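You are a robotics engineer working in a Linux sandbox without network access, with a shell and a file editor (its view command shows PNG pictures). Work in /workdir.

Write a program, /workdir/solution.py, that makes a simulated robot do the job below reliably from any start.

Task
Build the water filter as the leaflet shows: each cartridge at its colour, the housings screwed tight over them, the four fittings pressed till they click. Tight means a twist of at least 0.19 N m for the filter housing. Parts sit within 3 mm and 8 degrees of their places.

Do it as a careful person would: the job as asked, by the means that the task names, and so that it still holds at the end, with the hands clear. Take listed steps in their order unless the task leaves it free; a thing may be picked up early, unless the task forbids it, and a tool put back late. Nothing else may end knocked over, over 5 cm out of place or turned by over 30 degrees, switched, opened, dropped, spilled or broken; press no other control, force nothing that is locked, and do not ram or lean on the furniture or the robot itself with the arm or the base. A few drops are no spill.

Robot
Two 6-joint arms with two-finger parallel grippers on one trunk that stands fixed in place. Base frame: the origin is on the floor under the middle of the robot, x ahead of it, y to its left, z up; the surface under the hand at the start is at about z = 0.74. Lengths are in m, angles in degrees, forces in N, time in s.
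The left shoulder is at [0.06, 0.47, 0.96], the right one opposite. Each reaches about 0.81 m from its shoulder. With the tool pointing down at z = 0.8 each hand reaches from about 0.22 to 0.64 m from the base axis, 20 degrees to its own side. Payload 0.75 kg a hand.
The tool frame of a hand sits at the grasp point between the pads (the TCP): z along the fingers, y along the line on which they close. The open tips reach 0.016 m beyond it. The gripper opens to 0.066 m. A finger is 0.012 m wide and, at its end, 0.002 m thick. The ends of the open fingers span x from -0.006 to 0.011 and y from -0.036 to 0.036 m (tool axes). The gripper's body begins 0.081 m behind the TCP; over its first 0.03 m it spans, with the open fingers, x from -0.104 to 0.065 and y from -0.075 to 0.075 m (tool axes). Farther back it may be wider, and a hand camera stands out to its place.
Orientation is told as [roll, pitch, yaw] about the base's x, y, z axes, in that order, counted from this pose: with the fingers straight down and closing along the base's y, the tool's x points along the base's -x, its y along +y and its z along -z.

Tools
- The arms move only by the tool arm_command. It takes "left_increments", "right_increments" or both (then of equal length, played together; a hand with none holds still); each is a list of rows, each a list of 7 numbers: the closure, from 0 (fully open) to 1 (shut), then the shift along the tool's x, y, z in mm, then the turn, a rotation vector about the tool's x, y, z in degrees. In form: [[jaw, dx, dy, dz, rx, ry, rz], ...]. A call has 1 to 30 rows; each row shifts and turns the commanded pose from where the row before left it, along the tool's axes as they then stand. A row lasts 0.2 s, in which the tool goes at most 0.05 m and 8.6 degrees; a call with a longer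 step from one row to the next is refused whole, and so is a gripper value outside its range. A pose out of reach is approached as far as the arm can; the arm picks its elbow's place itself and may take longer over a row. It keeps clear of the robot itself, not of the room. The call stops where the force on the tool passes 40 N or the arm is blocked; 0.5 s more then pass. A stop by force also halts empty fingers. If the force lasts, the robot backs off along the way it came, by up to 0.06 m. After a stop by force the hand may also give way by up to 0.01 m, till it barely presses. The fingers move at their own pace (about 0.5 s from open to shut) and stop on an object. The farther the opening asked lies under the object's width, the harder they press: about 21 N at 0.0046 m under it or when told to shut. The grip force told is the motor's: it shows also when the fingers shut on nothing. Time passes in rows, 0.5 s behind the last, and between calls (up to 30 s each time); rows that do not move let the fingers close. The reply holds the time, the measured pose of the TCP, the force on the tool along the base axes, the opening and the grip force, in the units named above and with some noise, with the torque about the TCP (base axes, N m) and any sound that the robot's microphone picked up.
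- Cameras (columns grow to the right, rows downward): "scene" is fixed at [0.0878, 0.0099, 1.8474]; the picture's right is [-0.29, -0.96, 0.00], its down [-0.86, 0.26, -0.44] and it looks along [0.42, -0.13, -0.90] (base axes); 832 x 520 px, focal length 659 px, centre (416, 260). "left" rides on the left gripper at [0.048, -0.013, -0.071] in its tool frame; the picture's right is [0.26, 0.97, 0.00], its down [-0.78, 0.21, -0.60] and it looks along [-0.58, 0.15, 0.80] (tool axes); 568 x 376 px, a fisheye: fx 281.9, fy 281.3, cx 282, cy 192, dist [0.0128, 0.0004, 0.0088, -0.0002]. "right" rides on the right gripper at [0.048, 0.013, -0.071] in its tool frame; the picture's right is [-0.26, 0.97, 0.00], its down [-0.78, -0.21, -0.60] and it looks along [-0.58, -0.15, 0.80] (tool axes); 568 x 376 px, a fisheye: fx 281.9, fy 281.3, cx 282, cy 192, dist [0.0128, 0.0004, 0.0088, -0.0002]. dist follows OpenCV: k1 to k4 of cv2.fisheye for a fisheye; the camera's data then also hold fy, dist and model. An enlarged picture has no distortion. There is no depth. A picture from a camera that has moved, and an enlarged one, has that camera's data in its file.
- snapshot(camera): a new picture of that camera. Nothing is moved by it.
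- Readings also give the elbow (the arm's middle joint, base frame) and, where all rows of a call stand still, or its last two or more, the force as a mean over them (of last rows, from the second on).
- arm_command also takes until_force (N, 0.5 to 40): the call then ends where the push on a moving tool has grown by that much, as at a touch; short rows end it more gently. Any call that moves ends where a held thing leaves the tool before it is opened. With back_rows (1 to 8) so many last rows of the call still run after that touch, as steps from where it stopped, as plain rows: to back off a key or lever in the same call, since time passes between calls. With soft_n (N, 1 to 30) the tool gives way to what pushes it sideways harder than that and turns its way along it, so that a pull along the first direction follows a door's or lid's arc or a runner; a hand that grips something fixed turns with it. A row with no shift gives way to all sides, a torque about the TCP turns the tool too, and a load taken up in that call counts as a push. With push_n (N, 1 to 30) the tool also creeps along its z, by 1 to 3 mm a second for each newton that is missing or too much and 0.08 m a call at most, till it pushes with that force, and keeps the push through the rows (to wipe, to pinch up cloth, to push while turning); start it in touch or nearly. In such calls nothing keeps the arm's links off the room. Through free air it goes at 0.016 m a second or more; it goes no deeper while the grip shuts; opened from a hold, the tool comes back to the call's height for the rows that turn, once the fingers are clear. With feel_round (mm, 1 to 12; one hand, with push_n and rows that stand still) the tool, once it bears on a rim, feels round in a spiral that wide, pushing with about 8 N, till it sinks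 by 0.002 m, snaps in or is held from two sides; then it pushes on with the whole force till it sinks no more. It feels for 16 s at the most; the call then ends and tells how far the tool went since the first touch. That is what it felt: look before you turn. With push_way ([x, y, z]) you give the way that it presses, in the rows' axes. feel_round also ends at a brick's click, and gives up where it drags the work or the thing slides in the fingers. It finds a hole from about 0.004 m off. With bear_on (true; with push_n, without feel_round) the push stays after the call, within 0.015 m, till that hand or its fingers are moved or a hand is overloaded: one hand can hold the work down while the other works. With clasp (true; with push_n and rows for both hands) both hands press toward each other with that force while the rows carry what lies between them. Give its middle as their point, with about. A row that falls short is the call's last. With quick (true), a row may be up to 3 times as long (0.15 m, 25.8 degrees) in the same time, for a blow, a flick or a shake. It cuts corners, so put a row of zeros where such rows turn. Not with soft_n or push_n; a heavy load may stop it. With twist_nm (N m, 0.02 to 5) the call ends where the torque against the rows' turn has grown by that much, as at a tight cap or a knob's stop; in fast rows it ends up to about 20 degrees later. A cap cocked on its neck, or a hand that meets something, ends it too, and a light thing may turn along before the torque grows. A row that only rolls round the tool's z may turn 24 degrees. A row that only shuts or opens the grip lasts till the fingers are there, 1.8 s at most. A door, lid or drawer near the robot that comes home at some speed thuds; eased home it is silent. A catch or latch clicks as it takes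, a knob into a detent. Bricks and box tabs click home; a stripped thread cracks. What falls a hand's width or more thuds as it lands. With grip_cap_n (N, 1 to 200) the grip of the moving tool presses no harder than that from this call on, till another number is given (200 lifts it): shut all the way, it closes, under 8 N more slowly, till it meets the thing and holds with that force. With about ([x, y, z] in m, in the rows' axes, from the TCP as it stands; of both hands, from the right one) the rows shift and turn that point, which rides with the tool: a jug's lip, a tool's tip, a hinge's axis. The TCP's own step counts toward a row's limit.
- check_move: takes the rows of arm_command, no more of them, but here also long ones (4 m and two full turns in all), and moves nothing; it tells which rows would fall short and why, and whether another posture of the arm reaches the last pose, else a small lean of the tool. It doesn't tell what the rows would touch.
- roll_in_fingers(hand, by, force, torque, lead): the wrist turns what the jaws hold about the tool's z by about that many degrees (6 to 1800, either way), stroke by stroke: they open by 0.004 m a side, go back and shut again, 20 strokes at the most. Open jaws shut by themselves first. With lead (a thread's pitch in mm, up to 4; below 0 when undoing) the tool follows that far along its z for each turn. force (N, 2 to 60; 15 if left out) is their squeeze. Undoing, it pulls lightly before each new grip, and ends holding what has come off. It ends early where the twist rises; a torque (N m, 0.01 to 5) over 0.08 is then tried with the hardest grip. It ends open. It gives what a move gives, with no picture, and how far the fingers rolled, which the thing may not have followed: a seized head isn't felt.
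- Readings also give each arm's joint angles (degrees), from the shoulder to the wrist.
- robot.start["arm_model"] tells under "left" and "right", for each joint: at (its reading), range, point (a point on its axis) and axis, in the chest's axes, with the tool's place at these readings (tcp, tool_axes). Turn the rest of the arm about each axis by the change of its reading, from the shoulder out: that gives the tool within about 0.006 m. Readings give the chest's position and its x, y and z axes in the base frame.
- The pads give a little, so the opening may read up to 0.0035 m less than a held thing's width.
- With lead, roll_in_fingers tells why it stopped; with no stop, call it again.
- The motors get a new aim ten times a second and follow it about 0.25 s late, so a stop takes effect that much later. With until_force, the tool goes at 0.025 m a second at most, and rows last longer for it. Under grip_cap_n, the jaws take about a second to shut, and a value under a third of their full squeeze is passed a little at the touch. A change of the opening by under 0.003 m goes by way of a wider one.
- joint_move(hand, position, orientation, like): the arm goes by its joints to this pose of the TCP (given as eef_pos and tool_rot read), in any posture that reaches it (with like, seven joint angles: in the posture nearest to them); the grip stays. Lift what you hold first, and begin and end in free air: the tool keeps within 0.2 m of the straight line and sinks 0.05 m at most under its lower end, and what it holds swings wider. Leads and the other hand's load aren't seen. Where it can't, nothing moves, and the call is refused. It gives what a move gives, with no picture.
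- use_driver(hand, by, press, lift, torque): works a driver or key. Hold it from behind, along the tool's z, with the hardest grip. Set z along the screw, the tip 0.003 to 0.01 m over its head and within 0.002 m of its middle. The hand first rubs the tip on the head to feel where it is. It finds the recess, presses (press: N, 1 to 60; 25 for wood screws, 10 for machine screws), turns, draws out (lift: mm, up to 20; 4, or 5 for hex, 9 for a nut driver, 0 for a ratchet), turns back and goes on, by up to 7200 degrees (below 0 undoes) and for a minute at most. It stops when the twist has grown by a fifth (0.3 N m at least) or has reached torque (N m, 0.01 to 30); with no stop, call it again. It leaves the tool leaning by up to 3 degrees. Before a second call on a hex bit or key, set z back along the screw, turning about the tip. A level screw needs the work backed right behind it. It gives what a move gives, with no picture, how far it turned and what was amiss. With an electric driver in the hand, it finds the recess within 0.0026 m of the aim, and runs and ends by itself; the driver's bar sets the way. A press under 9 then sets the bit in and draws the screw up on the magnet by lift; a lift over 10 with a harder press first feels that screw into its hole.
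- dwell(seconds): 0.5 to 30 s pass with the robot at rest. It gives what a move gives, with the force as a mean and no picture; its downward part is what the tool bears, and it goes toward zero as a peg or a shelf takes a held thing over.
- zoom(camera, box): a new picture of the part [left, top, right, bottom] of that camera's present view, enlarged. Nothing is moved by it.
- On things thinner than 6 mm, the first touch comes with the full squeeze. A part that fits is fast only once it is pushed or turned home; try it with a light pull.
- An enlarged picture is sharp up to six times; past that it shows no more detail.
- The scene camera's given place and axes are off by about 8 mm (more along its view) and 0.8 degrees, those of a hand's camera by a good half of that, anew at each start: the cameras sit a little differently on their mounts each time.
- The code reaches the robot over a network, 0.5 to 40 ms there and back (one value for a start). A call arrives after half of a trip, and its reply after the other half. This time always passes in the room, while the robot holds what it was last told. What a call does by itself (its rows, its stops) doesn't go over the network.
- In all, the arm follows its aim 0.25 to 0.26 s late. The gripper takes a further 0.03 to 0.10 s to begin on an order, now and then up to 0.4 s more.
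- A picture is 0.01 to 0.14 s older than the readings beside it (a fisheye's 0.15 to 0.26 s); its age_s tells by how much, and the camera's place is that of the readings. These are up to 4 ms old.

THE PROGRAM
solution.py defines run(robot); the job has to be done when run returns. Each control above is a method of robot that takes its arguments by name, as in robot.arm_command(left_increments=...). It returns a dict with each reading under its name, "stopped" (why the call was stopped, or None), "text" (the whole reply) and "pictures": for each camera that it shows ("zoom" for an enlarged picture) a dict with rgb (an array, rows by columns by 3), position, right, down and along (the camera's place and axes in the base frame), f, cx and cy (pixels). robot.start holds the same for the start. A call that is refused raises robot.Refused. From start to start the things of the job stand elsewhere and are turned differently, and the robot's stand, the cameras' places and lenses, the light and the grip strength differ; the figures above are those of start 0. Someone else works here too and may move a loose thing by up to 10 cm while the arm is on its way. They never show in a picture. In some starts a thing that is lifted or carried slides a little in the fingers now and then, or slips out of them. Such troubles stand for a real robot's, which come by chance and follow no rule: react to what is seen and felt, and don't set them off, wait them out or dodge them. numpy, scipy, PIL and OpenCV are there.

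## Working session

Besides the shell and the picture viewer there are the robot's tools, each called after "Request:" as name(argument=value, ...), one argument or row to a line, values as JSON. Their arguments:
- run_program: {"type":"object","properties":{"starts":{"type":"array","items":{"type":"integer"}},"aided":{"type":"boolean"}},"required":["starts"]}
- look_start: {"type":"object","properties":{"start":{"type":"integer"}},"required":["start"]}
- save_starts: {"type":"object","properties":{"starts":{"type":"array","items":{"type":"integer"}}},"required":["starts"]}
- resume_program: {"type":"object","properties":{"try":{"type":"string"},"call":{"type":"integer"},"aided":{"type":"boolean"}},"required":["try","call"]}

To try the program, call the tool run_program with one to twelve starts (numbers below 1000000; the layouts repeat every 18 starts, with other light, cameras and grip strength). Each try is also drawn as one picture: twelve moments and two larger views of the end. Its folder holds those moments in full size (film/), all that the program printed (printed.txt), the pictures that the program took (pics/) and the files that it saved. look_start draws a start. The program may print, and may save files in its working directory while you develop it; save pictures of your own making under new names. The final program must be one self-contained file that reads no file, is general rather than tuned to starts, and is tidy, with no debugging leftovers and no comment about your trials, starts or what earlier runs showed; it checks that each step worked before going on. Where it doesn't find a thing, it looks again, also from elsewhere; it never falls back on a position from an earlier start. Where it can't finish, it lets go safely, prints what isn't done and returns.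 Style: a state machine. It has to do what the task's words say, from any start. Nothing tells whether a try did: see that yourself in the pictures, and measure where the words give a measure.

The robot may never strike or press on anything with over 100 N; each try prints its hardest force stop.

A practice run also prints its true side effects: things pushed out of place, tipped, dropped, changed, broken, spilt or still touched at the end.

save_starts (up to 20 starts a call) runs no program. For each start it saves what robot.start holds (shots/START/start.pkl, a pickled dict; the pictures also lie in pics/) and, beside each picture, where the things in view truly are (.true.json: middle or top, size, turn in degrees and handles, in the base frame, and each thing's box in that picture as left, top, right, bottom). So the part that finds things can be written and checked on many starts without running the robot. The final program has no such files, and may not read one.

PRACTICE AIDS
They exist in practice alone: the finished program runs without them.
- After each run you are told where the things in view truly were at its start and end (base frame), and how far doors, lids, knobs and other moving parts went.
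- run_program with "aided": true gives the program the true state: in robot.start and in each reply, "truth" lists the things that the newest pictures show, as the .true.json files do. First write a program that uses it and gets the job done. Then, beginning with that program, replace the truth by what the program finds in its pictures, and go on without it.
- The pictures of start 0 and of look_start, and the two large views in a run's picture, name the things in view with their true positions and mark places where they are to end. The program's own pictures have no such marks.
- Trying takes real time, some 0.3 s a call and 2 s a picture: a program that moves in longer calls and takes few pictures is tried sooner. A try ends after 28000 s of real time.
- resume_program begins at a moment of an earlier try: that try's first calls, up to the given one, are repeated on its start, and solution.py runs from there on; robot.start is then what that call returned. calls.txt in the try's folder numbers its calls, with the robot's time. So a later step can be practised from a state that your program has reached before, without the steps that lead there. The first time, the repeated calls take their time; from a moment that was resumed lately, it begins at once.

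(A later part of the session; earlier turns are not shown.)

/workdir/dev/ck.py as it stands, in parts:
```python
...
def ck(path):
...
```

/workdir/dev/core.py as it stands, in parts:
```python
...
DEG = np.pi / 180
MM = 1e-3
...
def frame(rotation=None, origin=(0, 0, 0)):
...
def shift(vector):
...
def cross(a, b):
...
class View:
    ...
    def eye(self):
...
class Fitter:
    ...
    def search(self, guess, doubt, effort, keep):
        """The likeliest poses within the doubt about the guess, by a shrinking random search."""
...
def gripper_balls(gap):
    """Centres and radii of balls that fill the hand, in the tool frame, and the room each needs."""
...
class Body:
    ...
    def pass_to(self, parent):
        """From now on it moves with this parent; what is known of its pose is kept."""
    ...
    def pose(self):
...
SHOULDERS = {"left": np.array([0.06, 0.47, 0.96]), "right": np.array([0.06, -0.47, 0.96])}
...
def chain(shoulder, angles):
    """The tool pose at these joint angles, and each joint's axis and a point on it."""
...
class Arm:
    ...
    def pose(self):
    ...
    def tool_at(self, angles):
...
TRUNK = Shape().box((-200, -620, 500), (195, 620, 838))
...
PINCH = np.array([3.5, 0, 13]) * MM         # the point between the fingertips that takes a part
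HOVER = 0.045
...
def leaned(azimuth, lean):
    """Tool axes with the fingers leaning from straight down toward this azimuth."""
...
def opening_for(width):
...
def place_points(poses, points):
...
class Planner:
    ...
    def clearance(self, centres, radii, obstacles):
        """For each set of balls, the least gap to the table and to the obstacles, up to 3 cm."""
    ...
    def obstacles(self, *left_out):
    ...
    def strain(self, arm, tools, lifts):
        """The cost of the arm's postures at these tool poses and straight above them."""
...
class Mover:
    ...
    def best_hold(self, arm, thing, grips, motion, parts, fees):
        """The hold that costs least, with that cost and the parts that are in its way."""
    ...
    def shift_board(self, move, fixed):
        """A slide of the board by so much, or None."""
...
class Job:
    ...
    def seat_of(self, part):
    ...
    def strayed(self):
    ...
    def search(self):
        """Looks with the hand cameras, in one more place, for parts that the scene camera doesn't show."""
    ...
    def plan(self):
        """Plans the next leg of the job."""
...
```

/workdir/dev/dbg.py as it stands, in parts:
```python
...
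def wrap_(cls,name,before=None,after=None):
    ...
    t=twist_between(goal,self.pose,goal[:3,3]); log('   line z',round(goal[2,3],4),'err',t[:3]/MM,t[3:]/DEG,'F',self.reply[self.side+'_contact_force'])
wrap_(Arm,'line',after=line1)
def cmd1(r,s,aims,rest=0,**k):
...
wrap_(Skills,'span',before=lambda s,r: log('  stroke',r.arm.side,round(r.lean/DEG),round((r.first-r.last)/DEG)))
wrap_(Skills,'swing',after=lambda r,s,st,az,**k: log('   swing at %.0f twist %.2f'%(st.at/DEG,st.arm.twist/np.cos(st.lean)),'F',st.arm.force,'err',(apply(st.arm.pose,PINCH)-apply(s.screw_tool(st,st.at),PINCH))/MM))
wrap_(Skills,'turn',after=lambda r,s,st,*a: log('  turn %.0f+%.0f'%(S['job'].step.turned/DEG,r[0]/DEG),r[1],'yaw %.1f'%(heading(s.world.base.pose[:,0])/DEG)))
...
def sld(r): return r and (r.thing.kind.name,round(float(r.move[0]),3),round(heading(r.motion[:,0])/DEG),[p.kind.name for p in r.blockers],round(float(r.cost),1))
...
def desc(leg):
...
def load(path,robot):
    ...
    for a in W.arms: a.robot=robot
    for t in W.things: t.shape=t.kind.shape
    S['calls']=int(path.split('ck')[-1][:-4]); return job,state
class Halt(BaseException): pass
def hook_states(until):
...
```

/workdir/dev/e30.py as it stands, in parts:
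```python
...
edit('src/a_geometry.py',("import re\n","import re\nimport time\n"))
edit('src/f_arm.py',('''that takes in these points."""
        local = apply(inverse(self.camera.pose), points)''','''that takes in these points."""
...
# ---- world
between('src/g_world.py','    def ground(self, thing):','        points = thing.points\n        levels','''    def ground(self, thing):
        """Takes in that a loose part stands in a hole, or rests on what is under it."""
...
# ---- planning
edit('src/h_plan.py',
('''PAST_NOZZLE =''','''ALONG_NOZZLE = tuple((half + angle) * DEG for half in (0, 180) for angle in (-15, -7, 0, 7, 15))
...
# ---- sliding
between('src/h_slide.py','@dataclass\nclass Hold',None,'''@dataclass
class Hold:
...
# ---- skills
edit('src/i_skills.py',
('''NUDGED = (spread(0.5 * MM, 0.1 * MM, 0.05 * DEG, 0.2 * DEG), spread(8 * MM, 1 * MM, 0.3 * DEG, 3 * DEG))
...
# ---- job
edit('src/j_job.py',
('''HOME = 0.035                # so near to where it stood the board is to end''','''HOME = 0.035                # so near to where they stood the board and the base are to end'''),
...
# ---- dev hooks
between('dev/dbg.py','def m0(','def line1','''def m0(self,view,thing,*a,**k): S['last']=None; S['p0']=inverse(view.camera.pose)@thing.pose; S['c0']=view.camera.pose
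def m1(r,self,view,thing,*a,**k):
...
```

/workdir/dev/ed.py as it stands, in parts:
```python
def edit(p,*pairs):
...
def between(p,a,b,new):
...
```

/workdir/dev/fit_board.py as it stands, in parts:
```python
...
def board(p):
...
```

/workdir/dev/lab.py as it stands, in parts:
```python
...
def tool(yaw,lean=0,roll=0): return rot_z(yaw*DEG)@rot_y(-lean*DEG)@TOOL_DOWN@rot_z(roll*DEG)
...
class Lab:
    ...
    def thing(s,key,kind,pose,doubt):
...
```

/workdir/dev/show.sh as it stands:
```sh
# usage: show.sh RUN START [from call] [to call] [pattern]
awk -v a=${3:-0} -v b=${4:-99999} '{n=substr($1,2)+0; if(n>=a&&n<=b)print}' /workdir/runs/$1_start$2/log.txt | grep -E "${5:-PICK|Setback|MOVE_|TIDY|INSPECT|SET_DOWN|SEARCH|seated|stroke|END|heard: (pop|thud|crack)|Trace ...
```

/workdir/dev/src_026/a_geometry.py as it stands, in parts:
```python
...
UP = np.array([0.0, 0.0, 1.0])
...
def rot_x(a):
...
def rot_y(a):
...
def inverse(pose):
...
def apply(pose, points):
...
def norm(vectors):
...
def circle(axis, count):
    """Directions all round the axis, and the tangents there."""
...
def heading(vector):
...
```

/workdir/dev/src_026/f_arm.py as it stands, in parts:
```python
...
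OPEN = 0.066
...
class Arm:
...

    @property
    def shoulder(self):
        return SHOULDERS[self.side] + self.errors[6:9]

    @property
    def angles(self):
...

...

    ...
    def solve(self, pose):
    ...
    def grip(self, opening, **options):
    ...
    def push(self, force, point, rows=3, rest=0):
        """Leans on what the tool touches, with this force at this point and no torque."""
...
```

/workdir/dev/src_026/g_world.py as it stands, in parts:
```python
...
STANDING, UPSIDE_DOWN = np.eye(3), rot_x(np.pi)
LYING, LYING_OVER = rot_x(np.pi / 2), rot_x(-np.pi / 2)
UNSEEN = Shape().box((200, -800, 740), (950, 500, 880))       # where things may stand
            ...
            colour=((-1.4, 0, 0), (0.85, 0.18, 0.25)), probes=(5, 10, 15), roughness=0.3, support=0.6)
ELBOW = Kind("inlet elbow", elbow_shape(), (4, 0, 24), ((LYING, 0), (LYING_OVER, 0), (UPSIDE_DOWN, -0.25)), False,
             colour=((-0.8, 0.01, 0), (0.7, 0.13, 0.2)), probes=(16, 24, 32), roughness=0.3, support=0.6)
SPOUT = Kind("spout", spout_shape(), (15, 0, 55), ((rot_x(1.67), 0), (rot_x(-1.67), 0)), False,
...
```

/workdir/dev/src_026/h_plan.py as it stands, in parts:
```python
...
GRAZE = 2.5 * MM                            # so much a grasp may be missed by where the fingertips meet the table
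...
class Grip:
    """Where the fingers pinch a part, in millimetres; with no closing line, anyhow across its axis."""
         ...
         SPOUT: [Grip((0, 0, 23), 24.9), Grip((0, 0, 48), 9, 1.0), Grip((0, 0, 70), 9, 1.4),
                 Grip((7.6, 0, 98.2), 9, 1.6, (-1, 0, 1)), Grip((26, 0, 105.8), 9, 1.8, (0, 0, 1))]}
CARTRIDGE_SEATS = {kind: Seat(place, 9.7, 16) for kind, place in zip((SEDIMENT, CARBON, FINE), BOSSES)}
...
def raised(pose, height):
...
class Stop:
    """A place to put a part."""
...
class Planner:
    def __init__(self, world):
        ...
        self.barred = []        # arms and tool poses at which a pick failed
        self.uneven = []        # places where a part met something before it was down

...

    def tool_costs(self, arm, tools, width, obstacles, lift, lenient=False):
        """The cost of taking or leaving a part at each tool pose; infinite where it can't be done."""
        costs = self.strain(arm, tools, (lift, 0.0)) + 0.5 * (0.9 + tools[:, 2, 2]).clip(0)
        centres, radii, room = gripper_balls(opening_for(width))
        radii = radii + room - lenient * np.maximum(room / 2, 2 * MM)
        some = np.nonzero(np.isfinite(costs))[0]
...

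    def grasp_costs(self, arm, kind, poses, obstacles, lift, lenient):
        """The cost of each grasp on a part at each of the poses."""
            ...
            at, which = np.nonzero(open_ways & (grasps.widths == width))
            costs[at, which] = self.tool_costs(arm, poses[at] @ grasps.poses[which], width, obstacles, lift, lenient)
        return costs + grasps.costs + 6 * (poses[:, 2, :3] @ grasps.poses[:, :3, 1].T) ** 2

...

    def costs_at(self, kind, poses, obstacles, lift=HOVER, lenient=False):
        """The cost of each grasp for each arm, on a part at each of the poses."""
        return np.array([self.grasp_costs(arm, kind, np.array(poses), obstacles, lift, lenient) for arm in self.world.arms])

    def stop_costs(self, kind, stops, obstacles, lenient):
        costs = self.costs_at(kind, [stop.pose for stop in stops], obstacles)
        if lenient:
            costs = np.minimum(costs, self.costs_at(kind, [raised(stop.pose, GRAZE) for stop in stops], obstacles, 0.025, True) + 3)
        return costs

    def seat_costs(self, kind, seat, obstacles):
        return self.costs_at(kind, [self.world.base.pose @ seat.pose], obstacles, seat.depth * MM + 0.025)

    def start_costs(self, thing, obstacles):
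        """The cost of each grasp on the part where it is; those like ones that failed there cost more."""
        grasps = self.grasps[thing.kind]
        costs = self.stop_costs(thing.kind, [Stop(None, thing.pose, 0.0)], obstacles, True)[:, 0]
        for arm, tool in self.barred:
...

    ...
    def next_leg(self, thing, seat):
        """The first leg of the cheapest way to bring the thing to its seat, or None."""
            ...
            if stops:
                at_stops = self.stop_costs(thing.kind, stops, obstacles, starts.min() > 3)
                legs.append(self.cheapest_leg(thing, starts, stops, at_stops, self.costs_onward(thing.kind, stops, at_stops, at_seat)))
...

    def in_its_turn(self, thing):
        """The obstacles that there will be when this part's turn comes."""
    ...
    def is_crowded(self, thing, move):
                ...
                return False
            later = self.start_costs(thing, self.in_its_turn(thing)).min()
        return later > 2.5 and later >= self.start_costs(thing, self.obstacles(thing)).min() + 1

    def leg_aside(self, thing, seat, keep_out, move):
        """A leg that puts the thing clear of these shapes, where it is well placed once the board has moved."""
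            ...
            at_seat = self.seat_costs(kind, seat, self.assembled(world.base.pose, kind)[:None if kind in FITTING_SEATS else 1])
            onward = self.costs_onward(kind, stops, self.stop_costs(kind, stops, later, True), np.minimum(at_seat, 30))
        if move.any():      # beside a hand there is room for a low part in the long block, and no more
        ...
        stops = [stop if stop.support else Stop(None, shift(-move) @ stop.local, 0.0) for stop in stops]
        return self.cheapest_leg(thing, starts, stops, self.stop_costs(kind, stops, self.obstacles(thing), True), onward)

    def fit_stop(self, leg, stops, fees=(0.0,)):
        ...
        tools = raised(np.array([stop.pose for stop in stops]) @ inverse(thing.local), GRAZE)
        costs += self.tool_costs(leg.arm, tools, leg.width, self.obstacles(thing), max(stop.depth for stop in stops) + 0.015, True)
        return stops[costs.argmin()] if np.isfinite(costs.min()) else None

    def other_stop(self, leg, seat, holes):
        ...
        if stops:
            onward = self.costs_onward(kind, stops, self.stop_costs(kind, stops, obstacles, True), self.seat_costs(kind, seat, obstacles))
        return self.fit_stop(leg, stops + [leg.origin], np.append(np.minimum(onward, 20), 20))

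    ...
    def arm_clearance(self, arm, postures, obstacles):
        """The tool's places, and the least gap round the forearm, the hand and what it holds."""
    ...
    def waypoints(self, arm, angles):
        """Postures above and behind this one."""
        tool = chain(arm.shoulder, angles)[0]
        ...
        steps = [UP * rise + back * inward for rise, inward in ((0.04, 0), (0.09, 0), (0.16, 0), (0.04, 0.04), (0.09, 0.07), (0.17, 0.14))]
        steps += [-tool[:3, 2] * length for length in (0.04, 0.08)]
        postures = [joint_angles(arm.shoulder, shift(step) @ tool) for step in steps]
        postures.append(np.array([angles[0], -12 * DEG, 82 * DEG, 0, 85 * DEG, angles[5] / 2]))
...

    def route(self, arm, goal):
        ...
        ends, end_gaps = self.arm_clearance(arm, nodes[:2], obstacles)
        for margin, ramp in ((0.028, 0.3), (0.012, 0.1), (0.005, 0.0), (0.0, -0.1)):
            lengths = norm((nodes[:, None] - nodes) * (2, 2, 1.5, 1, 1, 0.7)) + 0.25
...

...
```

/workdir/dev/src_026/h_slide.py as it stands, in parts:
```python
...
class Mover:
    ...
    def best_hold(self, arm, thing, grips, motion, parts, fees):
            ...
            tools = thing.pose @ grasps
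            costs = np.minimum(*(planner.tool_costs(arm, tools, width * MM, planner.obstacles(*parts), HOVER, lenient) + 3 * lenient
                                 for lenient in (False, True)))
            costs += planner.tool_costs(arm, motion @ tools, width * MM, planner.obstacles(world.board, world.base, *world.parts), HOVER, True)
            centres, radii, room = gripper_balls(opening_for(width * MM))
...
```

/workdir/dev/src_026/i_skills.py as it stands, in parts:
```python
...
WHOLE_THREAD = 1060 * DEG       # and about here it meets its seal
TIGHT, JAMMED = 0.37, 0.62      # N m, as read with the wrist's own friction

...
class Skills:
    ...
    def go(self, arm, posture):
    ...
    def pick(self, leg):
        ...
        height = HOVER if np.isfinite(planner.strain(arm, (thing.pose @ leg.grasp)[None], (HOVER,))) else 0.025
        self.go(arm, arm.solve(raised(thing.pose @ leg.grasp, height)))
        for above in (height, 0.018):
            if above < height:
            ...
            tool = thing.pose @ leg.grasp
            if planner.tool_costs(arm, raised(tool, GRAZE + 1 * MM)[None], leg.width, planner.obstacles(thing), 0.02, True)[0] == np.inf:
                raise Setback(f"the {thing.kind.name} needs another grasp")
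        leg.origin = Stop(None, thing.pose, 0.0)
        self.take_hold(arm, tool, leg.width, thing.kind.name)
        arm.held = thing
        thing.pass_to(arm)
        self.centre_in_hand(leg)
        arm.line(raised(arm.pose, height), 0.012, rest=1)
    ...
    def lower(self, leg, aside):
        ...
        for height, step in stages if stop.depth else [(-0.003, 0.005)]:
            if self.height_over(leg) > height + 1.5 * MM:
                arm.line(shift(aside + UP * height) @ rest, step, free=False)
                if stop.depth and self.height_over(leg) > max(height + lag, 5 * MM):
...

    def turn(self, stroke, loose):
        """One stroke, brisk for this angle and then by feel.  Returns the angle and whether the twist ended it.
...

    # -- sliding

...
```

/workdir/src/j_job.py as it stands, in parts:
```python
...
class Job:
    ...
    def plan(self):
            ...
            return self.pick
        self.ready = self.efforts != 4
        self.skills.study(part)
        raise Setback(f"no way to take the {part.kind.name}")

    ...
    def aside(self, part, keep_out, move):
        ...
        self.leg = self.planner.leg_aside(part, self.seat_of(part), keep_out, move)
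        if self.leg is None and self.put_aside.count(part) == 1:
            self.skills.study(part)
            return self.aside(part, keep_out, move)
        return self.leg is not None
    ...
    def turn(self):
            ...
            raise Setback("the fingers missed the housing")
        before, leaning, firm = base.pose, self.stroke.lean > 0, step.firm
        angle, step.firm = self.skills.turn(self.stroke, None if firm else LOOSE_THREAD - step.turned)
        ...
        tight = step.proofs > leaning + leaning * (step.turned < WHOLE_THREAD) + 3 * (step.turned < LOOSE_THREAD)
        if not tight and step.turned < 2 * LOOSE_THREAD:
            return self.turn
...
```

```bash
cd /workdir; W=200 sh dev/show.sh 026 117 495 508 '.' | cut -c1-150; cat > dev/t51.py <<'E'
from ck import *
import builtins
print=builtins.print
job,W,P=ck('026_start117/ck703.pkl'); M=job.mover
move=(job.homes[W.board]-W.board.pose)[:3,3]*(1,1,0); print(move,W.board.pose[:3,3],job.slid,job.strayed())
for arm,grips in zip(W.arms,(M.SQUARE_BLOCK,M.LONG_BLOCK)):
    print(arm.side,M.best_hold(arm,W.board,grips,shift(move),[],np.zeros(0))[0])
    for place,width,az in grips:
        axes=np.array([leaned(az*DEG,l*DEG) for l in (0,-15,15,-30,30,-45,45)]); G=np.array([frame(t,np.array(place)*MM-t@PINCH) for t in axes]); T=W.board.pose@G
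        c,r,room=gripper_balls(opening_for(width*MM)); r=r+room-np.maximum(room/2,2*MM)
        print(place,az,P.strain(arm,T,(HOVER,0)).round(1),(P.clearance(place_points(T,c),r,[(TRUNK,np.eye(4))])/MM).round(),(P.clearance(place_points(T,c),r,P.obstacles()[:-2])/MM).round())
E
cd /tmp; python3 /workdir/dev/t51.py; cd /workdir; W=200 sh dev/show.sh 026 117 699 705 '.' | cut -c1-150
```

```text
[495 t753] line z 0.836 err [-1.2 1.1 -2.9] [ 0.3 0.3 -0.1] F [-8.1, 11.2, 1.9]
[496 t753] see#160 filter base True sup 0.89 n 391 st 0.8 [ 0.1 -0.1 0.1] [ 0. -0.1 -0. ]
[496 t753] see#161 vent stopper True sup 0.85 n 96 st 0.3 [-0.1 0.2 0.1] [-0.3 -0.1 0. ]
[496 t753] see#162 vent stopper True sup 0.86 n 96 st 0.3 [-0.3 0.4 0.2] [-0.6 -0.3 0. ]
[496 t753] took vent stopper [-0.1 0.2 0.1 -0.3 -0.1 0. ]
[497 t755] line z 0.8191 err [-1. 0.4 -0.3] [0.1 0.1 0. ] F [-7.4, 9.6, 2.1]
[498 t755] see#163 filter base True sup 0.90 n 374 st 0.9 [ 0.3 -0.1 0.2] [-0. -0. 0.]
[498 t755] see#164 vent stopper True sup 0.86 n 90 st 0.3 [ 0.1 -0.1 -0.1] [-0.2 -0.3 0. ]
[499 t757] line z 0.8188 err [-0.1 -0.3 0.3] [-0.1 -0.1 -0.1] F [-8.5, 10.1, 1.3]
[500 t758] line z 0.8092 err [ 1.8 -1.2 3.8] [-0.1 -0.2 -0.1] F [-10.8, 12.4, 5.3]
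[501 t760] !! heard: snap 
[501 t760] push [-0. -0. -5.] F [1.5, -1.0, 3.1] [-42.3 -39.3 -11.9]
[501 t760] ease True 11.3 0.5
[502 t761] !! heard: pop 
[502 t761] line z 0.7978 err [ 1.2 -0.8 4.8] [ 0.2 -0. 0.2] F [5.5, -7.6, 1.0]
[502 t761] lower vent stopper -> 0.8 aside [0. 0.] off [0.5 0.6 0.8] sight [ 0.7 -0.5 -0.5]
[502 t761] SEAT 
[503 t762] !! heard: snap 
[503 t762] push [-0. -0. -6.] F [1.8, -1.2, 11.7] [-43.1 -38.6 -12.6]
[504 t763] push [-0. -0. -1.5] F [-2.6, 4.5, 7.6] [-43.1 -38.6 -12.5]
[505 t765] grip 0.0304 gap 0.0308 0.0 F [-3.3, 5.5, -0.2]
[506 t766] line z 0.8452 err [ 0.9 -0.4 1.9] [ 0.1 -0.1 0. ] F [1.8, -2.9, -3.6]
[507 t766] see#165 filter base True sup 0.95 n 363 st 0.7 [0. 0.2 0.2] [ 0. -0. 0.]
[507 t766] see#166 vent stopper True sup 0.88 n 104 st 0.8 [-0.1 -0.3 0.3] [ 0.9 0.2 -0. ]
[507 t766] seated vent stopper True [-42.9 -38.6 -12.3] tilt 1.0 yaw 60.2
[507 t766] CHOOSE 
[508 t766] PICK tap knob right w26 34>33 filter base c0.2
[0.106 0.001 0.   ] [ 0.361 -0.117  0.748] [<core.Thing object at 0x7f8de95597f0>, <core.Thing object at 0x7f8de954a990>, <core.Thing object at 0x7f8de954a990>] True
right 0.31802184601109873
(205.2, -105.5, 8) 0 [0.1 0.5 0.1 0.4 0.6 0.4 1.1] [ -7.  -7.  -7. -19.  -9. -19. -19.] [6. 5. 5. 4. 4. 4. 3.]
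(205.2, -105.5, 8) 90 [0.  0.  1.  0.  0.9 0.  inf] [ -8.  14. -24.  13. -45.   6. -59.] [ 6.  5.  5.  4.  4. -3.  3.]
(205.2, -105.5, 8) 180 [0.1 0.1 0.5 0.1 0.4 0.1 inf] [ -7.  -7.  -7. -19.  -8. -19. -19.] [ 6.  5.  5.  4.  4. -3.  3.]
(205.2, -105.5, 8) 270 [0.1 1.  0.3 0.9 1.  inf inf] [ 15. -15.  14. -52.  13. -92.  12.] [6. 5. 5. 4. 4. 4. 3.]
left 4.163045415054664
(-274, -105.3, 8) 0 [0.  0.  0.3 0.  0.6 0.  1.3] [  0.  -5.   0. -18. -11. -18. -18.] [ 6.  5.  5.  4.  4. -3.  3.]
(-274, -105.3, 8) 180 [0.1 0.4 0.2 0.5 0.5 0.5 0.7] [  1.  -6.   0. -18. -11. -18. -18.] [6. 5. 5. 4. 4. 3. 3.]
(-255, -105.3, 8) 0 [0.  0.  0.2 0.  0.7 0.  1. ] [  0.  -5.   0. -18. -11. -18. -18.] [ 6.  5.  5.  4.  4. -3.  3.]
(-255, -105.3, 8) 180 [0.1 0.3 0.3 0.6 0.5 0.7 0.6] [  0.  -6.   0. -18. -11. -18. -18.] [6. 5. 5. 4. 4. 3. 3.]
(-235, -105.3, 8) 0 [0.  0.  0.2 0.  0.7 0.1 0.8] [  0.  -5.   0. -18. -11. -18. -18.] [ 6.  5.  5.  4.  4. -3.  3.]
(-235, -105.3, 8) 180 [0.1 0.3 0.3 0.7 0.5 0.8 0.6] [  0.  -5.   0. -18. -11. -18. -18.] [6. 5. 5. 4. 4. 3. 3.]
(-216, -105.3, 8) 0 [0.  0.  0.1 0.  0.8 0.3 0.8] [  0.  -5.   0. -18. -11. -19. -18.] [ 6.  5.  5.  4.  4. -3.  3.]
(-216, -105.3, 8) 180 [0.1 0.2 0.3 0.8 0.5 0.8 0.5] [  0.  -5.   0. -18. -11. -18. -18.] [6. 5. 5. 4. 4. 3. 3.]
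(-197, -105.3, 8) 0 [0.  0.  0.1 0.  0.8 0.8 0.8] [  0.  -5.   0. -18. -11. -19. -18.] [ 6.  5.  5.  4.  4. -3.  3.]
(-197, -105.3, 8) 180 [0.1 0.1 0.4 0.8 0.5 0.8 0.7] [  0.  -5.   0. -18. -10. -18. -18.] [6. 5. 5. 4. 4. 3. 3.]
[699 t1082] see#235 filter base True sup 0.91 n 101 st 0.6 [ 0.2 -0.2 0.1] [-0.1 0. -0. ]
[699 t1082] see#236 spout True sup 0.91 n 322 st 1.3 [-0.2 -1.5 -0.2] [-1.4 -0.1 -1.4]
[699 t1082] seated spout True [103.6 -36.7 -11.8] tilt 1.8 yaw -91.3
[699 t1082] CHOOSE 
[699 t1082] INSPECT 
[701 t1090] go left [ 72 -18 102 0 96 0] err [ 1.2 -0.6 0.3] [-0. -0. -0.2]
[702 t1090] see#237 filter base True sup 0.98 n 452 st 1.0 [-0.6 0.1 0.2] [-0.1 0. -0.1]
[703 t1090] see#238 inlet elbow True sup 0.86 n 51 st 1.1 [ 0.7 -0.2 0.1] [-0.1 0.3 0.1]
[703 t1090] see#239 spout True sup 0.80 n 130 st 0.8 [0.2 0.2 0.1] [ 0.4 0.3 -0.2]
[703 t1090] TIDY 
[704 t1090] see#240 board True sup 0.89 n 347 st 1.9 [-1.9 0.3 0.1] [ 0. 0.1 -0.2]
[704 t1090] Not done: putting the board and the base back.
[704 t1090] END t1090 real 2159 cpu 159 xxxxxxxxxx setbacks 0
```

```bash
cd /workdir; cat > dev/t52.py <<'E'
import pickle,re,glob,sys,numpy as np
from core import *
np.set_printoptions(precision=2,suppress=True,linewidth=250)
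def load(p):
    out={}
    with open(p,'rb') as f:
        try:
            while 1: r=pickle.load(f); out[r[0]]=r
        except EOFError: return out
for run in sys.argv[1:]:
    d='/workdir/runs/'+run; C=load(d+'/cmd.pkl'); lean=0; cur=[]; yaw=None; gripped=False
    for l in open(d+'/log.txt'):
        n=int(l[1:].split()[0]) if l[0]=='[' else 0
        if ' stroke ' in l: lean=int(l.split()[4]); yaw=None
        if ' grip 0 ' in l: cur=[]; gripped=True
        if ' grip 0.0' in l: gripped=False
        m=re.search(r'swing at (\S+) twist (\S+)',l)
        if m and gripped and n in C:
            r=C[n]; T=chain(SHOULDERS[r[1]],r[3])[0]; tz=r[8][2]+np.cross(-T[:3,:3]@PINCH,r[7])[2]; cur.append(f"{float(m[2]):.2f}/{tz:.2f}")
        m=re.search(r'turn (\d+)\+(\d+) (\w+) yaw (\S+)',l)
        if m and lean:
            y=float(m[4]); dy=0 if yaw is None else (y-yaw+180)%360-180; yaw=y
            if int(m[1])+int(m[2])>1045: print(run[4:],lean,m[1],m[2],m[3][0],f'{dy:.1f}',*cur[-7:])
E
cd /tmp; python3 /workdir/dev/t52.py 026_start135 026_start97 026_start103 026_start117 026_start111
```

```text
start135 38 1010 40 F 0.0 0.13/0.14 0.12/0.13 0.14/0.15 0.32/0.20
start135 38 1050 44 T -9.3 0.08/0.27 0.19/0.41 0.14/0.43 0.57/0.91
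start135 38 1084 5 T -12.9 0.69/0.87
start135 38 995 55 F 0.0 -0.17/0.10 -0.11/0.13 -0.24/0.12 -0.01/0.22 0.02/0.22
start135 38 1050 65 T -14.6 -0.08/0.17 -0.02/0.30 -0.03/0.40 0.27/0.90 0.34/0.97 0.33/0.99 0.52/1.00
start135 38 1100 10 T -5.5 0.30/0.75 0.57/0.98
start135 30 1015 64 T 0.2 0.11/0.10 0.20/0.19 0.17/0.21 0.31/0.35 0.20/0.35 0.27/0.36 0.39/0.65
start135 30 1079 10 T -7.4 0.31/0.70 0.50/0.79
start97 38 990 65 F 0.9 -0.01/0.15 0.10/0.17 0.11/0.15 0.03/0.05 0.09/0.23
start97 38 1055 26 T -0.7 -0.05/0.40 0.43/0.78
start97 38 1080 10 F -10.0 0.26/0.81 0.24/0.75
start97 38 1044 65 F -2.7 0.12/0.17 0.03/0.13 0.18/0.25 -0.00/0.27 0.12/0.30 0.26/0.54
start97 38 1108 13 T -7.8 0.62/1.02
start97 38 1113 10 T 0.1 0.22/0.48 0.45/0.89
start97 38 1045 52 T -1.0 -0.06/0.11 -0.00/0.33 0.03/0.43 0.76/1.17
start97 38 1096 5 T -0.6 0.70/0.86
start97 38 1101 5 T -0.6 0.51/0.70
start103 38 1015 65 F -0.1 0.01/0.14 -0.05/0.14 -0.08/0.13 -0.04/0.10 -0.10/0.14
start103 38 1080 65 T 0.0 0.10/0.33 0.24/0.48 0.19/0.40 0.01/0.25 0.35/0.56 0.10/0.33 0.41/0.63
start103 38 1145 10 F -0.1 0.35/0.60 0.29/0.44
start103 38 1155 65 F -0.2 0.15/0.35 0.32/0.50 0.21/0.55 0.07/0.30 0.29/0.46 0.21/0.43 0.16/0.35
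start103 38 1219 36 T 0.0 0.37/0.60 0.26/0.42 0.15/0.38 0.39/0.62
start103 38 1255 10 F -0.1 0.31/0.46 0.12/0.32
start103 38 1265 24 F 0.0 0.36/0.59 0.33/0.51 0.24/0.46 0.25/0.30
start103 38 1289 23 T -0.2 0.30/0.60 0.28/0.53 0.52/0.66
start103 38 1312 10 F -0.4 0.25/0.47 0.28/0.38
start103 38 1322 59 T -1.8 0.30/0.51 0.21/0.44 0.06/0.29 0.28/0.43 0.21/0.43 0.12/0.27 0.38/0.66
start103 38 1379 10 F 0.0 0.11/0.44 0.03/0.24
start103 38 1389 43 T -0.2 0.28/0.52 0.17/0.39 0.13/0.33 0.37/0.50 0.18/0.38 0.37/0.50
start103 38 1432 10 F 0.2 0.33/0.60 0.23/0.40
start103 38 1442 13 T 0.0 0.40/0.53
start103 38 1455 10 F 0.0 0.16/0.26 0.19/0.33
start103 38 1465 54 T -0.3 0.29/0.50 0.20/0.39 0.08/0.23 0.28/0.41 0.12/0.36 0.46/0.68
start103 38 1518 10 F -0.2 0.25/0.42 0.18/0.38
start103 38 1528 13 T -0.1 0.51/0.65
start103 38 1541 10 F -0.1 0.33/0.47 0.12/0.37
start103 38 1551 13 T 0.1 0.47/0.65
start103 38 1564 5 T 0.2 0.42/0.66
start117 38 1025 55 T 0.0 0.01/0.09 -0.05/0.15 0.12/0.38 0.20/0.49 0.47/0.77
start117 38 1080 5 T -1.7 0.50/0.77
start117 38 1085 10 T -0.5 0.30/0.59 0.42/0.54
start111 38 995 65 F 0.0 0.04/0.17 0.07/0.15 0.06/0.11 -0.00/0.02 0.09/0.24
start111 38 1060 26 T 0.5 0.02/0.44 0.38/0.60
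start111 38 1086 5 T -0.7 0.37/0.65
start111 38 1091 5 T -0.1 0.71/1.16
start111 38 1035 52 T -0.3 -0.09/0.13 -0.10/0.31 0.03/0.44 0.68/1.06
start111 38 1087 5 T 0.4 0.72/0.90
start111 38 1092 5 T 0.0 0.52/0.81
```

```bash
cd /workdir; cat > dev/t53.py <<'E'
import pickle,re,glob,sys,numpy as np
from core import *
np.set_printoptions(precision=2,suppress=True,linewidth=250)
def load(p):
    out={}
    with open(p,'rb') as f:
        try:
            while 1: r=pickle.load(f); out[r[0]]=r
        except EOFError: return out
rows=[]; drags=[]
for d in sorted(glob.glob('/workdir/runs/02[356]_*')):
    if not os.path.exists(d+'/cmd.pkl') if 'os' in globals() else False: continue
    try: C=load(d+'/cmd.pkl')
    except FileNotFoundError: continue
    lean=0; cur=[]; yaw=None; gripped=False; h=0
    for l in open(d+'/log.txt'):
        n=int(l[1:].split()[0]) if l[0]=='[' else 0
        if ' stroke ' in l: lean=int(l.split()[4]); yaw=None; h+=1
        if ' grip 0 ' in l: cur=[]; gripped=True
        if ' grip 0.0' in l: gripped=False
        m=re.search(r'swing at (\S+) twist (\S+)',l)
        if m and gripped and n in C:
            r=C[n]; T=chain(SHOULDERS[r[1]],r[3])[0]; cur.append((float(m[1]),float(m[2]),r[8][2]+np.cross(-T[:3,:3]@PINCH*(lean>0),r[7])[2]))
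        m=re.search(r'turn (\d+)\+(\d+) (\w+) yaw (\S+)',l)
        if m and cur:
            y=float(m[4]); dy=0 if yaw is None else (y-yaw+180)%360-180; yaw=y; end=int(m[1])+int(m[2])
            for a,tw,tz in cur: rows.append((lean,end-(a-cur[-1][0]),tw,tz,hash((d,h))%10**9))
            if lean: drags.append((lean,end,dy,max(c[2] for c in cur)))
R=np.array(rows); D=np.array(drags)
for lean in np.unique(R[:,0]):
    r=R[R[:,0]==lean]; print('lean',lean,len(set(r[:,4])))
    for a,b in ((0,930),(930,1020),(1020,1040),(1040,1060),(1060,1080),(1080,1100),(1100,1130)):
        x=r[(r[:,1]>=a)&(r[:,1]<b)]
        if len(x): print('  ',a,len(x),np.percentile(x[:,3],[0,10,50,90,99,100]))
print('drift loose',np.percentile(D[D[:,1]<1030,2],[0,1,10,50,90,99,100]))
print(sorted((round(t,2),round(dy,1)) for _,e,dy,t in D.tolist() if dy<-1.5 and e>1030))
E
cd /tmp; python3 /workdir/dev/t53.py
```

```text
lean 0.0 64
   0 128 [-0.03  0.01  0.04  0.08  0.11  0.12]
   930 512 [-0.01  0.02  0.05  0.08  0.11  0.14]
   1020 128 [-0.01  0.02  0.06  0.08  0.11  0.13]
   1040 64 [-0.01  0.03  0.06  0.1   0.12  0.12]
   1060 192 [0.01 0.06 0.24 0.38 0.42 0.44]
   1080 121 [0.03 0.27 0.38 0.79 0.94 1.12]
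   1100 50 [0.   0.03 0.32 0.61 0.85 0.86]
lean 14.0 4
   0 21 [0.05 0.07 0.09 0.11 0.13 0.13]
   930 30 [0.01 0.03 0.08 0.11 0.11 0.12]
   1020 7 [0.03 0.04 0.05 0.09 0.1  0.1 ]
   1040 6 [0.02 0.03 0.06 0.08 0.08 0.08]
   1060 7 [0.02 0.05 0.12 0.25 0.34 0.35]
   1080 8 [0.04 0.06 0.32 0.67 0.81 0.83]
   1100 9 [0.09 0.25 0.47 0.69 0.79 0.8 ]
lean 22.0 8
   0 44 [0.07 0.11 0.13 0.15 0.18 0.18]
   930 63 [-0.01  0.04  0.1   0.13  0.16  0.16]
   1020 13 [0.02 0.05 0.09 0.14 0.15 0.15]
   1040 13 [0.06 0.06 0.1  0.17 0.18 0.19]
   1060 13 [0.1  0.18 0.31 0.41 0.44 0.45]
   1080 26 [0.27 0.4  0.69 0.99 1.14 1.17]
   1100 4 [0.34 0.4  0.81 1.2  1.25 1.26]
lean 30.0 5
   0 29 [0.09 0.14 0.17 0.22 0.25 0.26]
   930 39 [-0.01  0.04  0.12  0.16  0.18  0.19]
   1020 7 [0.09 0.1  0.14 0.16 0.18 0.19]
   1040 11 [0.05 0.07 0.14 0.21 0.22 0.22]
   1060 11 [0.12 0.16 0.35 0.41 0.62 0.65]
   1080 14 [0.15 0.25 0.62 0.91 0.97 0.97]
   1100 6 [0.07 0.1  0.43 0.71 0.75 0.76]
lean 38.0 27
   0 205 [0.1  0.14 0.19 0.23 0.26 0.29]
   930 213 [-0.16  0.06  0.12  0.18  0.22  0.24]
   1020 53 [0.05 0.09 0.14 0.17 0.25 0.26]
   1040 46 [0.02 0.05 0.13 0.21 0.23 0.23]
   1060 49 [0.07 0.13 0.27 0.44 0.91 0.97]
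   1080 59 [0.14 0.26 0.65 1.08 1.3  1.36]
   1100 66 [0.21 0.36 0.7  1.01 1.25 1.28]
drift loose [-1.7  -0.87 -0.3   0.    0.2   0.63  0.9 ]
[(0.54, -2.7), (0.56, -4.0), (0.66, -1.8), (0.67, -1.8), (0.7, -6.4), (0.77, -1.7), (0.79, -7.4), (0.8, -11.8), (0.81, -10.0), (0.84, -1.7), (0.85, -3.9), (0.87, -12.9), (0.91, -9.3), (0.97, -2.9), (0.98, -5.5), (1.0, -14.6), (1.02, -7.8)]
```

```bash
cd /workdir/dev; python3 - <<'E'
from ed import edit,between
edit('src/g_world.py',("((LYING, 0), (LYING_OVER, 0), (UPSIDE_DOWN, -0.25)), False,\n             colour=","((LYING, 0), (LYING_OVER, 0), (ON_NOZZLE, -0.08), (UPSIDE_DOWN, -0.25)),\n             False, colour="),
 ("LYING, LYING_OVER = rot_x(np.pi / 2), rot_x(-np.pi / 2)","LYING, LYING_OVER, ON_NOZZLE = rot_x(np.pi / 2), rot_x(-np.pi / 2), rot_y(40 * DEG)"))
edit('src/f_arm.py',('''    @property
    def twist(self):
        """The torque that resists a turn about the tool's z."""
        return -self.pose[:3, 2] @ self.reply[self.side + "_wrist_torque"]
''','''    def twist(self, point):
        """The torque that resists a clockwise turn about the upright through this point of the tool."""
        return self.reply[self.side + "_wrist_torque"][2] - np.cross(self.pose[:3, :3] @ point, self.force)[2]
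'''))
edit('src/i_skills.py',
("TIGHT, JAMMED = 0.37, 0.62      # N m, as read with the wrist's own friction","TIGHT = 0.37                    # N m, as read with the wrist's own friction; a leaning hand has more"),
("            if self.height_over(leg) > height + 1.5 * MM:\n","            if self.height_over(leg) > height + 1.5 * MM and not arm.clicked:\n"),
("""        self.go(arm, arm.solve(raised(thing.pose @ leg.grasp, height)))
        for above""","""        planner.barred.append((arm, thing.pose @ leg.grasp))
        self.go(arm, arm.solve(raised(thing.pose @ leg.grasp, height)))
        planner.barred.pop()
        for above"""),
("""            if planner.tool_costs(arm, raised(tool, GRAZE + 1 * MM)[None], leg.width, planner.obstacles(thing), 0.02, True)[0] == np.inf:
""","""            grazing, daring = raised(tool, GRAZE + 1 * MM)[None], planner.daring(thing)
            if planner.tool_costs(arm, grazing, leg.width, planner.obstacles(thing), 0.02, daring)[0] == np.inf:
                planner.awkward.append(thing)
"""),
("""        arm.held = thing
        thing.pass_to(arm)
""","""        arm.held, planner.awkward = thing, [part for part in planner.awkward if part is not thing]
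        thing.pass_to(arm)
"""))
between('src/i_skills.py','    def turn(self, stroke, loose):','    # -- sliding','''    def turn(self, stroke, turned, wary):
        """One stroke: brisk while the thread is loose, then by feel.  Returns the angle and whether the twist ended it.

        A leaning hand is stiff enough to turn the base along, so it soon stops to look at that.
        """
        arm, begin, torque, firm, brisk = stroke.arm, stroke.at, 0.0, False, False
        limit = (TIGHT + 0.2 * np.sin(stroke.lean)) * (0.8 if turned > WHOLE_THREAD + 150 * DEG else 1)
        end = max(stroke.last, begin - max(WHOLE_THREAD - turned, 0) - 24 * DEG) if stroke.lean else stroke.last
        if not stroke.lean:
            arm.push(-UP * 3, arm.pose[:3, 3], rows=1)
        while stroke.at > end + 0.1 * DEG and not firm:
            so_far = turned + begin - stroke.at
            brisk = so_far < LOOSE_THREAD - 20 * DEG and not wary
            if brisk:
                arrived = self.swing(stroke, max(end, stroke.at + so_far - LOOSE_THREAD), twist_nm=0.7 if stroke.lean else 0.4)
            else:
                gently = so_far > WHOLE_THREAD - 10 * DEG or torque > limit / 2 or (wary and begin - stroke.at < 6 * DEG)
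                arrived = self.swing(stroke, max(end, stroke.at - (4 if gently else 13) * DEG))
            torque = arm.twist(PINCH * (stroke.lean > 0))
            firm = not arrived or torque > limit
        arm.grip(OPEN)
        if firm or (stroke.lean and not brisk):
            self.see_boss(stroke)
        return begin - stroke.at, firm and (torque > limit or brisk)

''')
between('src/j_job.py','        before, leaning, firm = base.pose','        if not tight and step.turned','''        before = base.pose
        angle, step.firm = self.skills.turn(self.stroke, step.turned, step.firm)
        along = max(heading((inverse(base.pose) @ before)[:3, 0]), 0)
        self.stroke.at += along
        step.turned += max(angle - along, 4 * DEG)
        dragged = along > 3.5 * DEG and step.turned > WHOLE_THREAD
        step.proofs = step.proofs + 1 if dragged or (step.firm and angle < 14 * DEG) else 0
        tight = step.proofs > (step.turned < WHOLE_THREAD) + 2 * (step.turned < LOOSE_THREAD)
''')
edit('src/j_job.py',("""        if self.leg is None and self.put_aside.count(part) == 1:
            self.skills.study(part)
""","""        if self.leg is None and self.put_aside.count(part) < 3:
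            self.planner.awkward.append(part)
            self.skills.study(part)
"""),
("""        self.ready = self.efforts != 4
""","""        self.ready = self.efforts != 4
        self.planner.awkward.append(part)
"""))
edit('src/h_plan.py',
("""Grip((26, 0, 105.8), 9, 1.8, (0, 0, 1))]}""","""Grip((26, 0, 105.8), 9, 1.8, (0, 0, 1)),
                 Grip((44.4, 0, 98.2), 9, 3.0, (1, 0, 1)), Grip((52, 0, 77), 9, 3.0, (1, 0, 0))]}"""),
("""        self.uneven = []        # places""","""        self.awkward = []       # a part is listed each time that no grasp on it had room
        self.uneven = []        # places"""),
('''    def tool_costs(self, arm, tools, width, obstacles, lift, lenient=False):
        """The cost of taking or leaving a part at each tool pose; infinite where it can't be done."""
''','''    def daring(self, thing):
        return 1 + 0.5 * min(self.awkward.count(thing), 3)

    def tool_costs(self, arm, tools, width, obstacles, lift, daring=0):
        """The cost of taking or leaving a part at each tool pose; infinite where it can't be done.

        The more daring, the less room the hand keeps.
        """
'''),
("radii = radii + room - lenient * np.maximum","radii = radii + room - daring * np.maximum"),
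("def grasp_costs(self, arm, kind, poses, obstacles, lift, lenient):","def grasp_costs(self, arm, kind, poses, obstacles, lift, daring):"),
("width, obstacles, lift, lenient)\n        return costs + grasps.costs","width, obstacles, lift, daring)\n        return costs + grasps.costs"),
("lift=HOVER, lenient=False):","lift=HOVER, daring=0):"),
("obstacles, lift, lenient) for arm in","obstacles, lift, daring) for arm in"),
("""    def stop_costs(self, kind, stops, obstacles, lenient):
        costs = self.costs_at(kind, [stop.pose for stop in stops], obstacles)
        if lenient:
            costs = np.minimum(costs, self.costs_at(kind, [raised(stop.pose, GRAZE) for stop in stops], obstacles, 0.025, True) + 3)
        return costs
""","""    def stop_costs(self, kind, stops, obstacles, daring):
        costs = self.costs_at(kind, [stop.pose for stop in stops], obstacles)
        for level in np.arange(1, daring + 0.1, 0.5):
            grazing = [raised(stop.pose, GRAZE) for stop in stops]
            costs = np.minimum(costs, self.costs_at(kind, grazing, obstacles, 0.025, level) + 3 * level)
        return costs
"""),
("""        return self.costs_at(kind, [self.world.base.pose @ seat.pose], obstacles, seat.depth * MM + 0.025)
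""","""        costs = self.costs_at(kind, [self.world.base.pose @ seat.pose], obstacles, seat.depth * MM + 0.025)
        return costs + 4 * (norm(apply(self.grasps[kind].poses, PINCH)[:, :2]) > 0.03)      # too far aside to press with
"""),
("    def start_costs(self, thing, obstacles):","    def start_costs(self, thing, obstacles, daring=None):"),
("[Stop(None, thing.pose, 0.0)], obstacles, True)[:, 0]","[Stop(None, thing.pose, 0.0)], obstacles, daring or self.daring(thing))[:, 0]"),
("self.start_costs(thing, self.in_its_turn(thing)).min()","self.start_costs(thing, self.in_its_turn(thing), 1).min()"),
("later >= self.start_costs(thing, self.obstacles(thing)).min() + 1","later >= self.start_costs(thing, self.obstacles(thing), 1).min() + 1"),
("self.stop_costs(thing.kind, stops, obstacles, starts.min() > 3)","self.stop_costs(thing.kind, stops, obstacles, int(starts.min() > 3))"),
("self.stop_costs(kind, stops, later, True)","self.stop_costs(kind, stops, later, 1)"),
("self.stop_costs(kind, stops, self.obstacles(thing), True)","self.stop_costs(kind, stops, self.obstacles(thing), 1)"),
("for stop in stops) + 0.015, True)","for stop in stops) + 0.015, 1)"),
("self.stop_costs(kind, stops, obstacles, True)","self.stop_costs(kind, stops, obstacles, 1)"),
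('''        """Postures above and behind this one."""''','''        """Postures above, behind and beside this one."""'''),
("""        steps += [-tool[:3, 2] * length for length in (0.04, 0.08)]
""","""        steps += [-tool[:3, 2] * length for length in (0.04, 0.08)] + list(0.05 * circle(UP, 6)[0])
"""),
("(0.005, 0.0), (0.0, -0.1)):","(0.005, 0.0), (0.0, -0.1), (-0.005, -0.1)):"),
)
edit('src/h_slide.py',("""            costs = np.minimum(*(planner.tool_costs(arm, tools, width * MM, planner.obstacles(*parts), HOVER, lenient) + 3 * lenient
                                 for lenient in (False, True)))
""","""            costs = np.min([planner.tool_costs(arm, tools, width * MM, planner.obstacles(*parts), HOVER, daring) + 3 * daring ** 2
                            for daring in (0, 1, 2.5)], 0)
"""),("*world.parts), HOVER, True)","*world.parts), HOVER, 1)"))
edit('dev/dbg.py',("st.arm.twist/np.cos(st.lean)","st.arm.twist(PINCH*(st.lean>0))"),
("wrap_(Arm,'line',after=line1)","wrap_(Arm,'line',after=line1)"),
("    for t in W.things: t.shape=t.kind.shape\n","    for t in W.things: t.shape=t.kind.shape\n    if not hasattr(job.planner,'awkward'): job.planner.awkward=[]\n"))
E
cd ..; python3 build.py; grep -n "lenient\|JAMMED\|, True)" src/*.py | cut -c1-170; grep -n "def apply" -A3 src/a_geometry.py; grep -n "rests" src/*.py | cut -c1-140
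```

```text
src/b_shape.py:36:        self.rings.append((np.array(centre) * MM, np.array(axis, float), radius * MM, tone, None, True))
src/i_skills.py:396:            drive({arm: arm.aims(arm.straight(goal, count), True) for arm, goal in goals.items()}, rest=2)
71:def apply(pose, points):
72-    return np.asarray(points) @ pose[:3, :3].T + pose[:3, 3]
73-
74-
src/g_world.py:16:    rests: tuple                # the ways in which it can rest on a level surface, and their odds
src/g_world.py:121:        """The board and what rests on it."""
src/g_world.py:127:        """Within this, the board and what rests on it are taken to be shifted by so much."""
src/g_world.py:138:        """Takes in that a loose part stands in a socket, or rests on what is under it."""
src/g_world.py:267:        """Where the thing's middle might be if it rests in this way."""
src/g_world.py:306:        """The doubt about a thing that rests on something, given that about its place and turn."""
src/g_world.py:353:        for number, (rest, odds) in enumerate(kind.rests):
src/h_plan.py:256:        for rest, odds in kind.rests:
```

```bash
cd /workdir/dev; python3 - <<'E'
from ed import edit,between
edit('src/g_world.py',("(ON_NOZZLE, -0.08)","(ON_NOZZLE, -0.1)"))
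edit('src/h_plan.py',("""        return costs + 4 * (norm(apply(self.grasps[kind].poses, PINCH)[:, :2]) > 0.03)      # too far aside to press with
""","""        pinches = place_points(self.grasps[kind].poses, PINCH[None])[:, 0]
        return costs + 4 * (norm(pinches[:, :2]) > 0.03)        # too far aside to press with
"""))
edit('src/i_skills.py',("""        planner.barred.append((arm, thing.pose @ leg.grasp))
        self.go(arm, arm.solve(raised(thing.pose @ leg.grasp, height)))
        planner.barred.pop()
""","""        try:
            self.go(arm, arm.solve(raised(thing.pose @ leg.grasp, height)))
        except Setback:
            planner.barred.append((arm, thing.pose @ leg.grasp))
            raise
"""))
E
cd ..; python3 build.py; cat > dev/t54.py <<'E'
from ck import *
import builtins,time
import ck as C
print=builtins.print; C.print=print
job,W,P=ck('026_start117/ck703.pkl'); M=job.mover
print(dbg.sld(M.shift_board((job.homes[W.board]-W.board.pose)[:3,3]*(1,1,0),W.parts)))
job,W,P=ck('026_start98/ck655.pkl'); job.plan(); leg=job.leg; arm=leg.arm; th=leg.thing
t=time.time(); r=P.route(arm,arm.solve(raised(th.pose@leg.grasp,HOVER))); print(time.time()-t,np.array(r)/DEG,[arm.tool_at(q)[:3,3] for q in r])
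for a,b in zip([arm.angles]+r,r): print((P.arm_clearance(arm,np.linspace(a,b,14),P.obstacles())[1]/MM).round())
for c in (48,54,553,595):
    job,W,P=ck(f'026_start109/ck{c}.pkl'); th=W.parts[-1]
    for n in range(4):
        P.awkward=[th]*n; t=time.time(); leg=P.leg_aside(th,job.seat_of(th),[],np.zeros(3)) if c<100 else P.next_leg(th,job.seat_of(th))
        print(c,n,leg and (dbg.desc(leg),apply(leg.grasp,PINCH)/MM),round(time.time()-t))
        if leg: break
E
cd /tmp; python3 /workdir/dev/t54.py; cd /workdir; for s in 103 100 111; do W=150 sh dev/show.sh 026 $s 0 9999 'Setback|heard: (pop|thud)|not there'; done
```

```text
('board', 0.106, 0, [], 6.5)
1.0206727981567383 [[ 59.574  23.299 128.721 -71.047  54.567 -34.982]
 [  9.466  26.288  92.057  25.266  97.595  32.773]
 [  7.412  35.926  88.308  23.824  92.965  28.713]
 [  9.466  35.998  95.185  25.095  85.967  27.317]] [array([ 0.357, -0.27 ,  0.821]), array([ 0.384, -0.329,  0.916]), array([ 0.408, -0.342,  0.855]), array([ 0.384, -0.329,  0.826])]
[12. 11.  8.  5.  2.  0.  1.  3.  7. 10. 12. 11. 10.  9.]
[ 9.  7. 14.  6.  4.  9. 11.  9.  6.  3.  4. 10. 22. 30.]
[30. 30. 30. 30. 27. 23. 20. 18. 16. 14. 13. 13. 14. 17.]
[17. 16. 15. 14. 14. 13. 12. 12. 11. 10. 10.  9.  8.  7.]
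48 0 ('spout right w9 8>0 table c13.0', array([52.,  0., 77.])) 14
54 0 ('spout right w9 6>0 table c13.0', array([52.,  0., 77.])) 14
553 0 ('spout right w9 39>40 table c13.3', array([52.,  0., 77.])) 11
595 0 ('spout right w25 24>24 table c11.0', array([ 0.,  0., 23.])) 17
[694 t1072] Setback: the inlet elbow can't be put there as it is held.
[719 t1124] Setback: the inlet elbow can't be put there as it is held.
[768 t1218] Setback: the spout needs another grasp.
[770 t1218] not there tap knob 0.48 60
[385 t549] Setback: the tap knob needs another grasp.
[105 t271] Setback: the sediment cartridge is not where it was.
```

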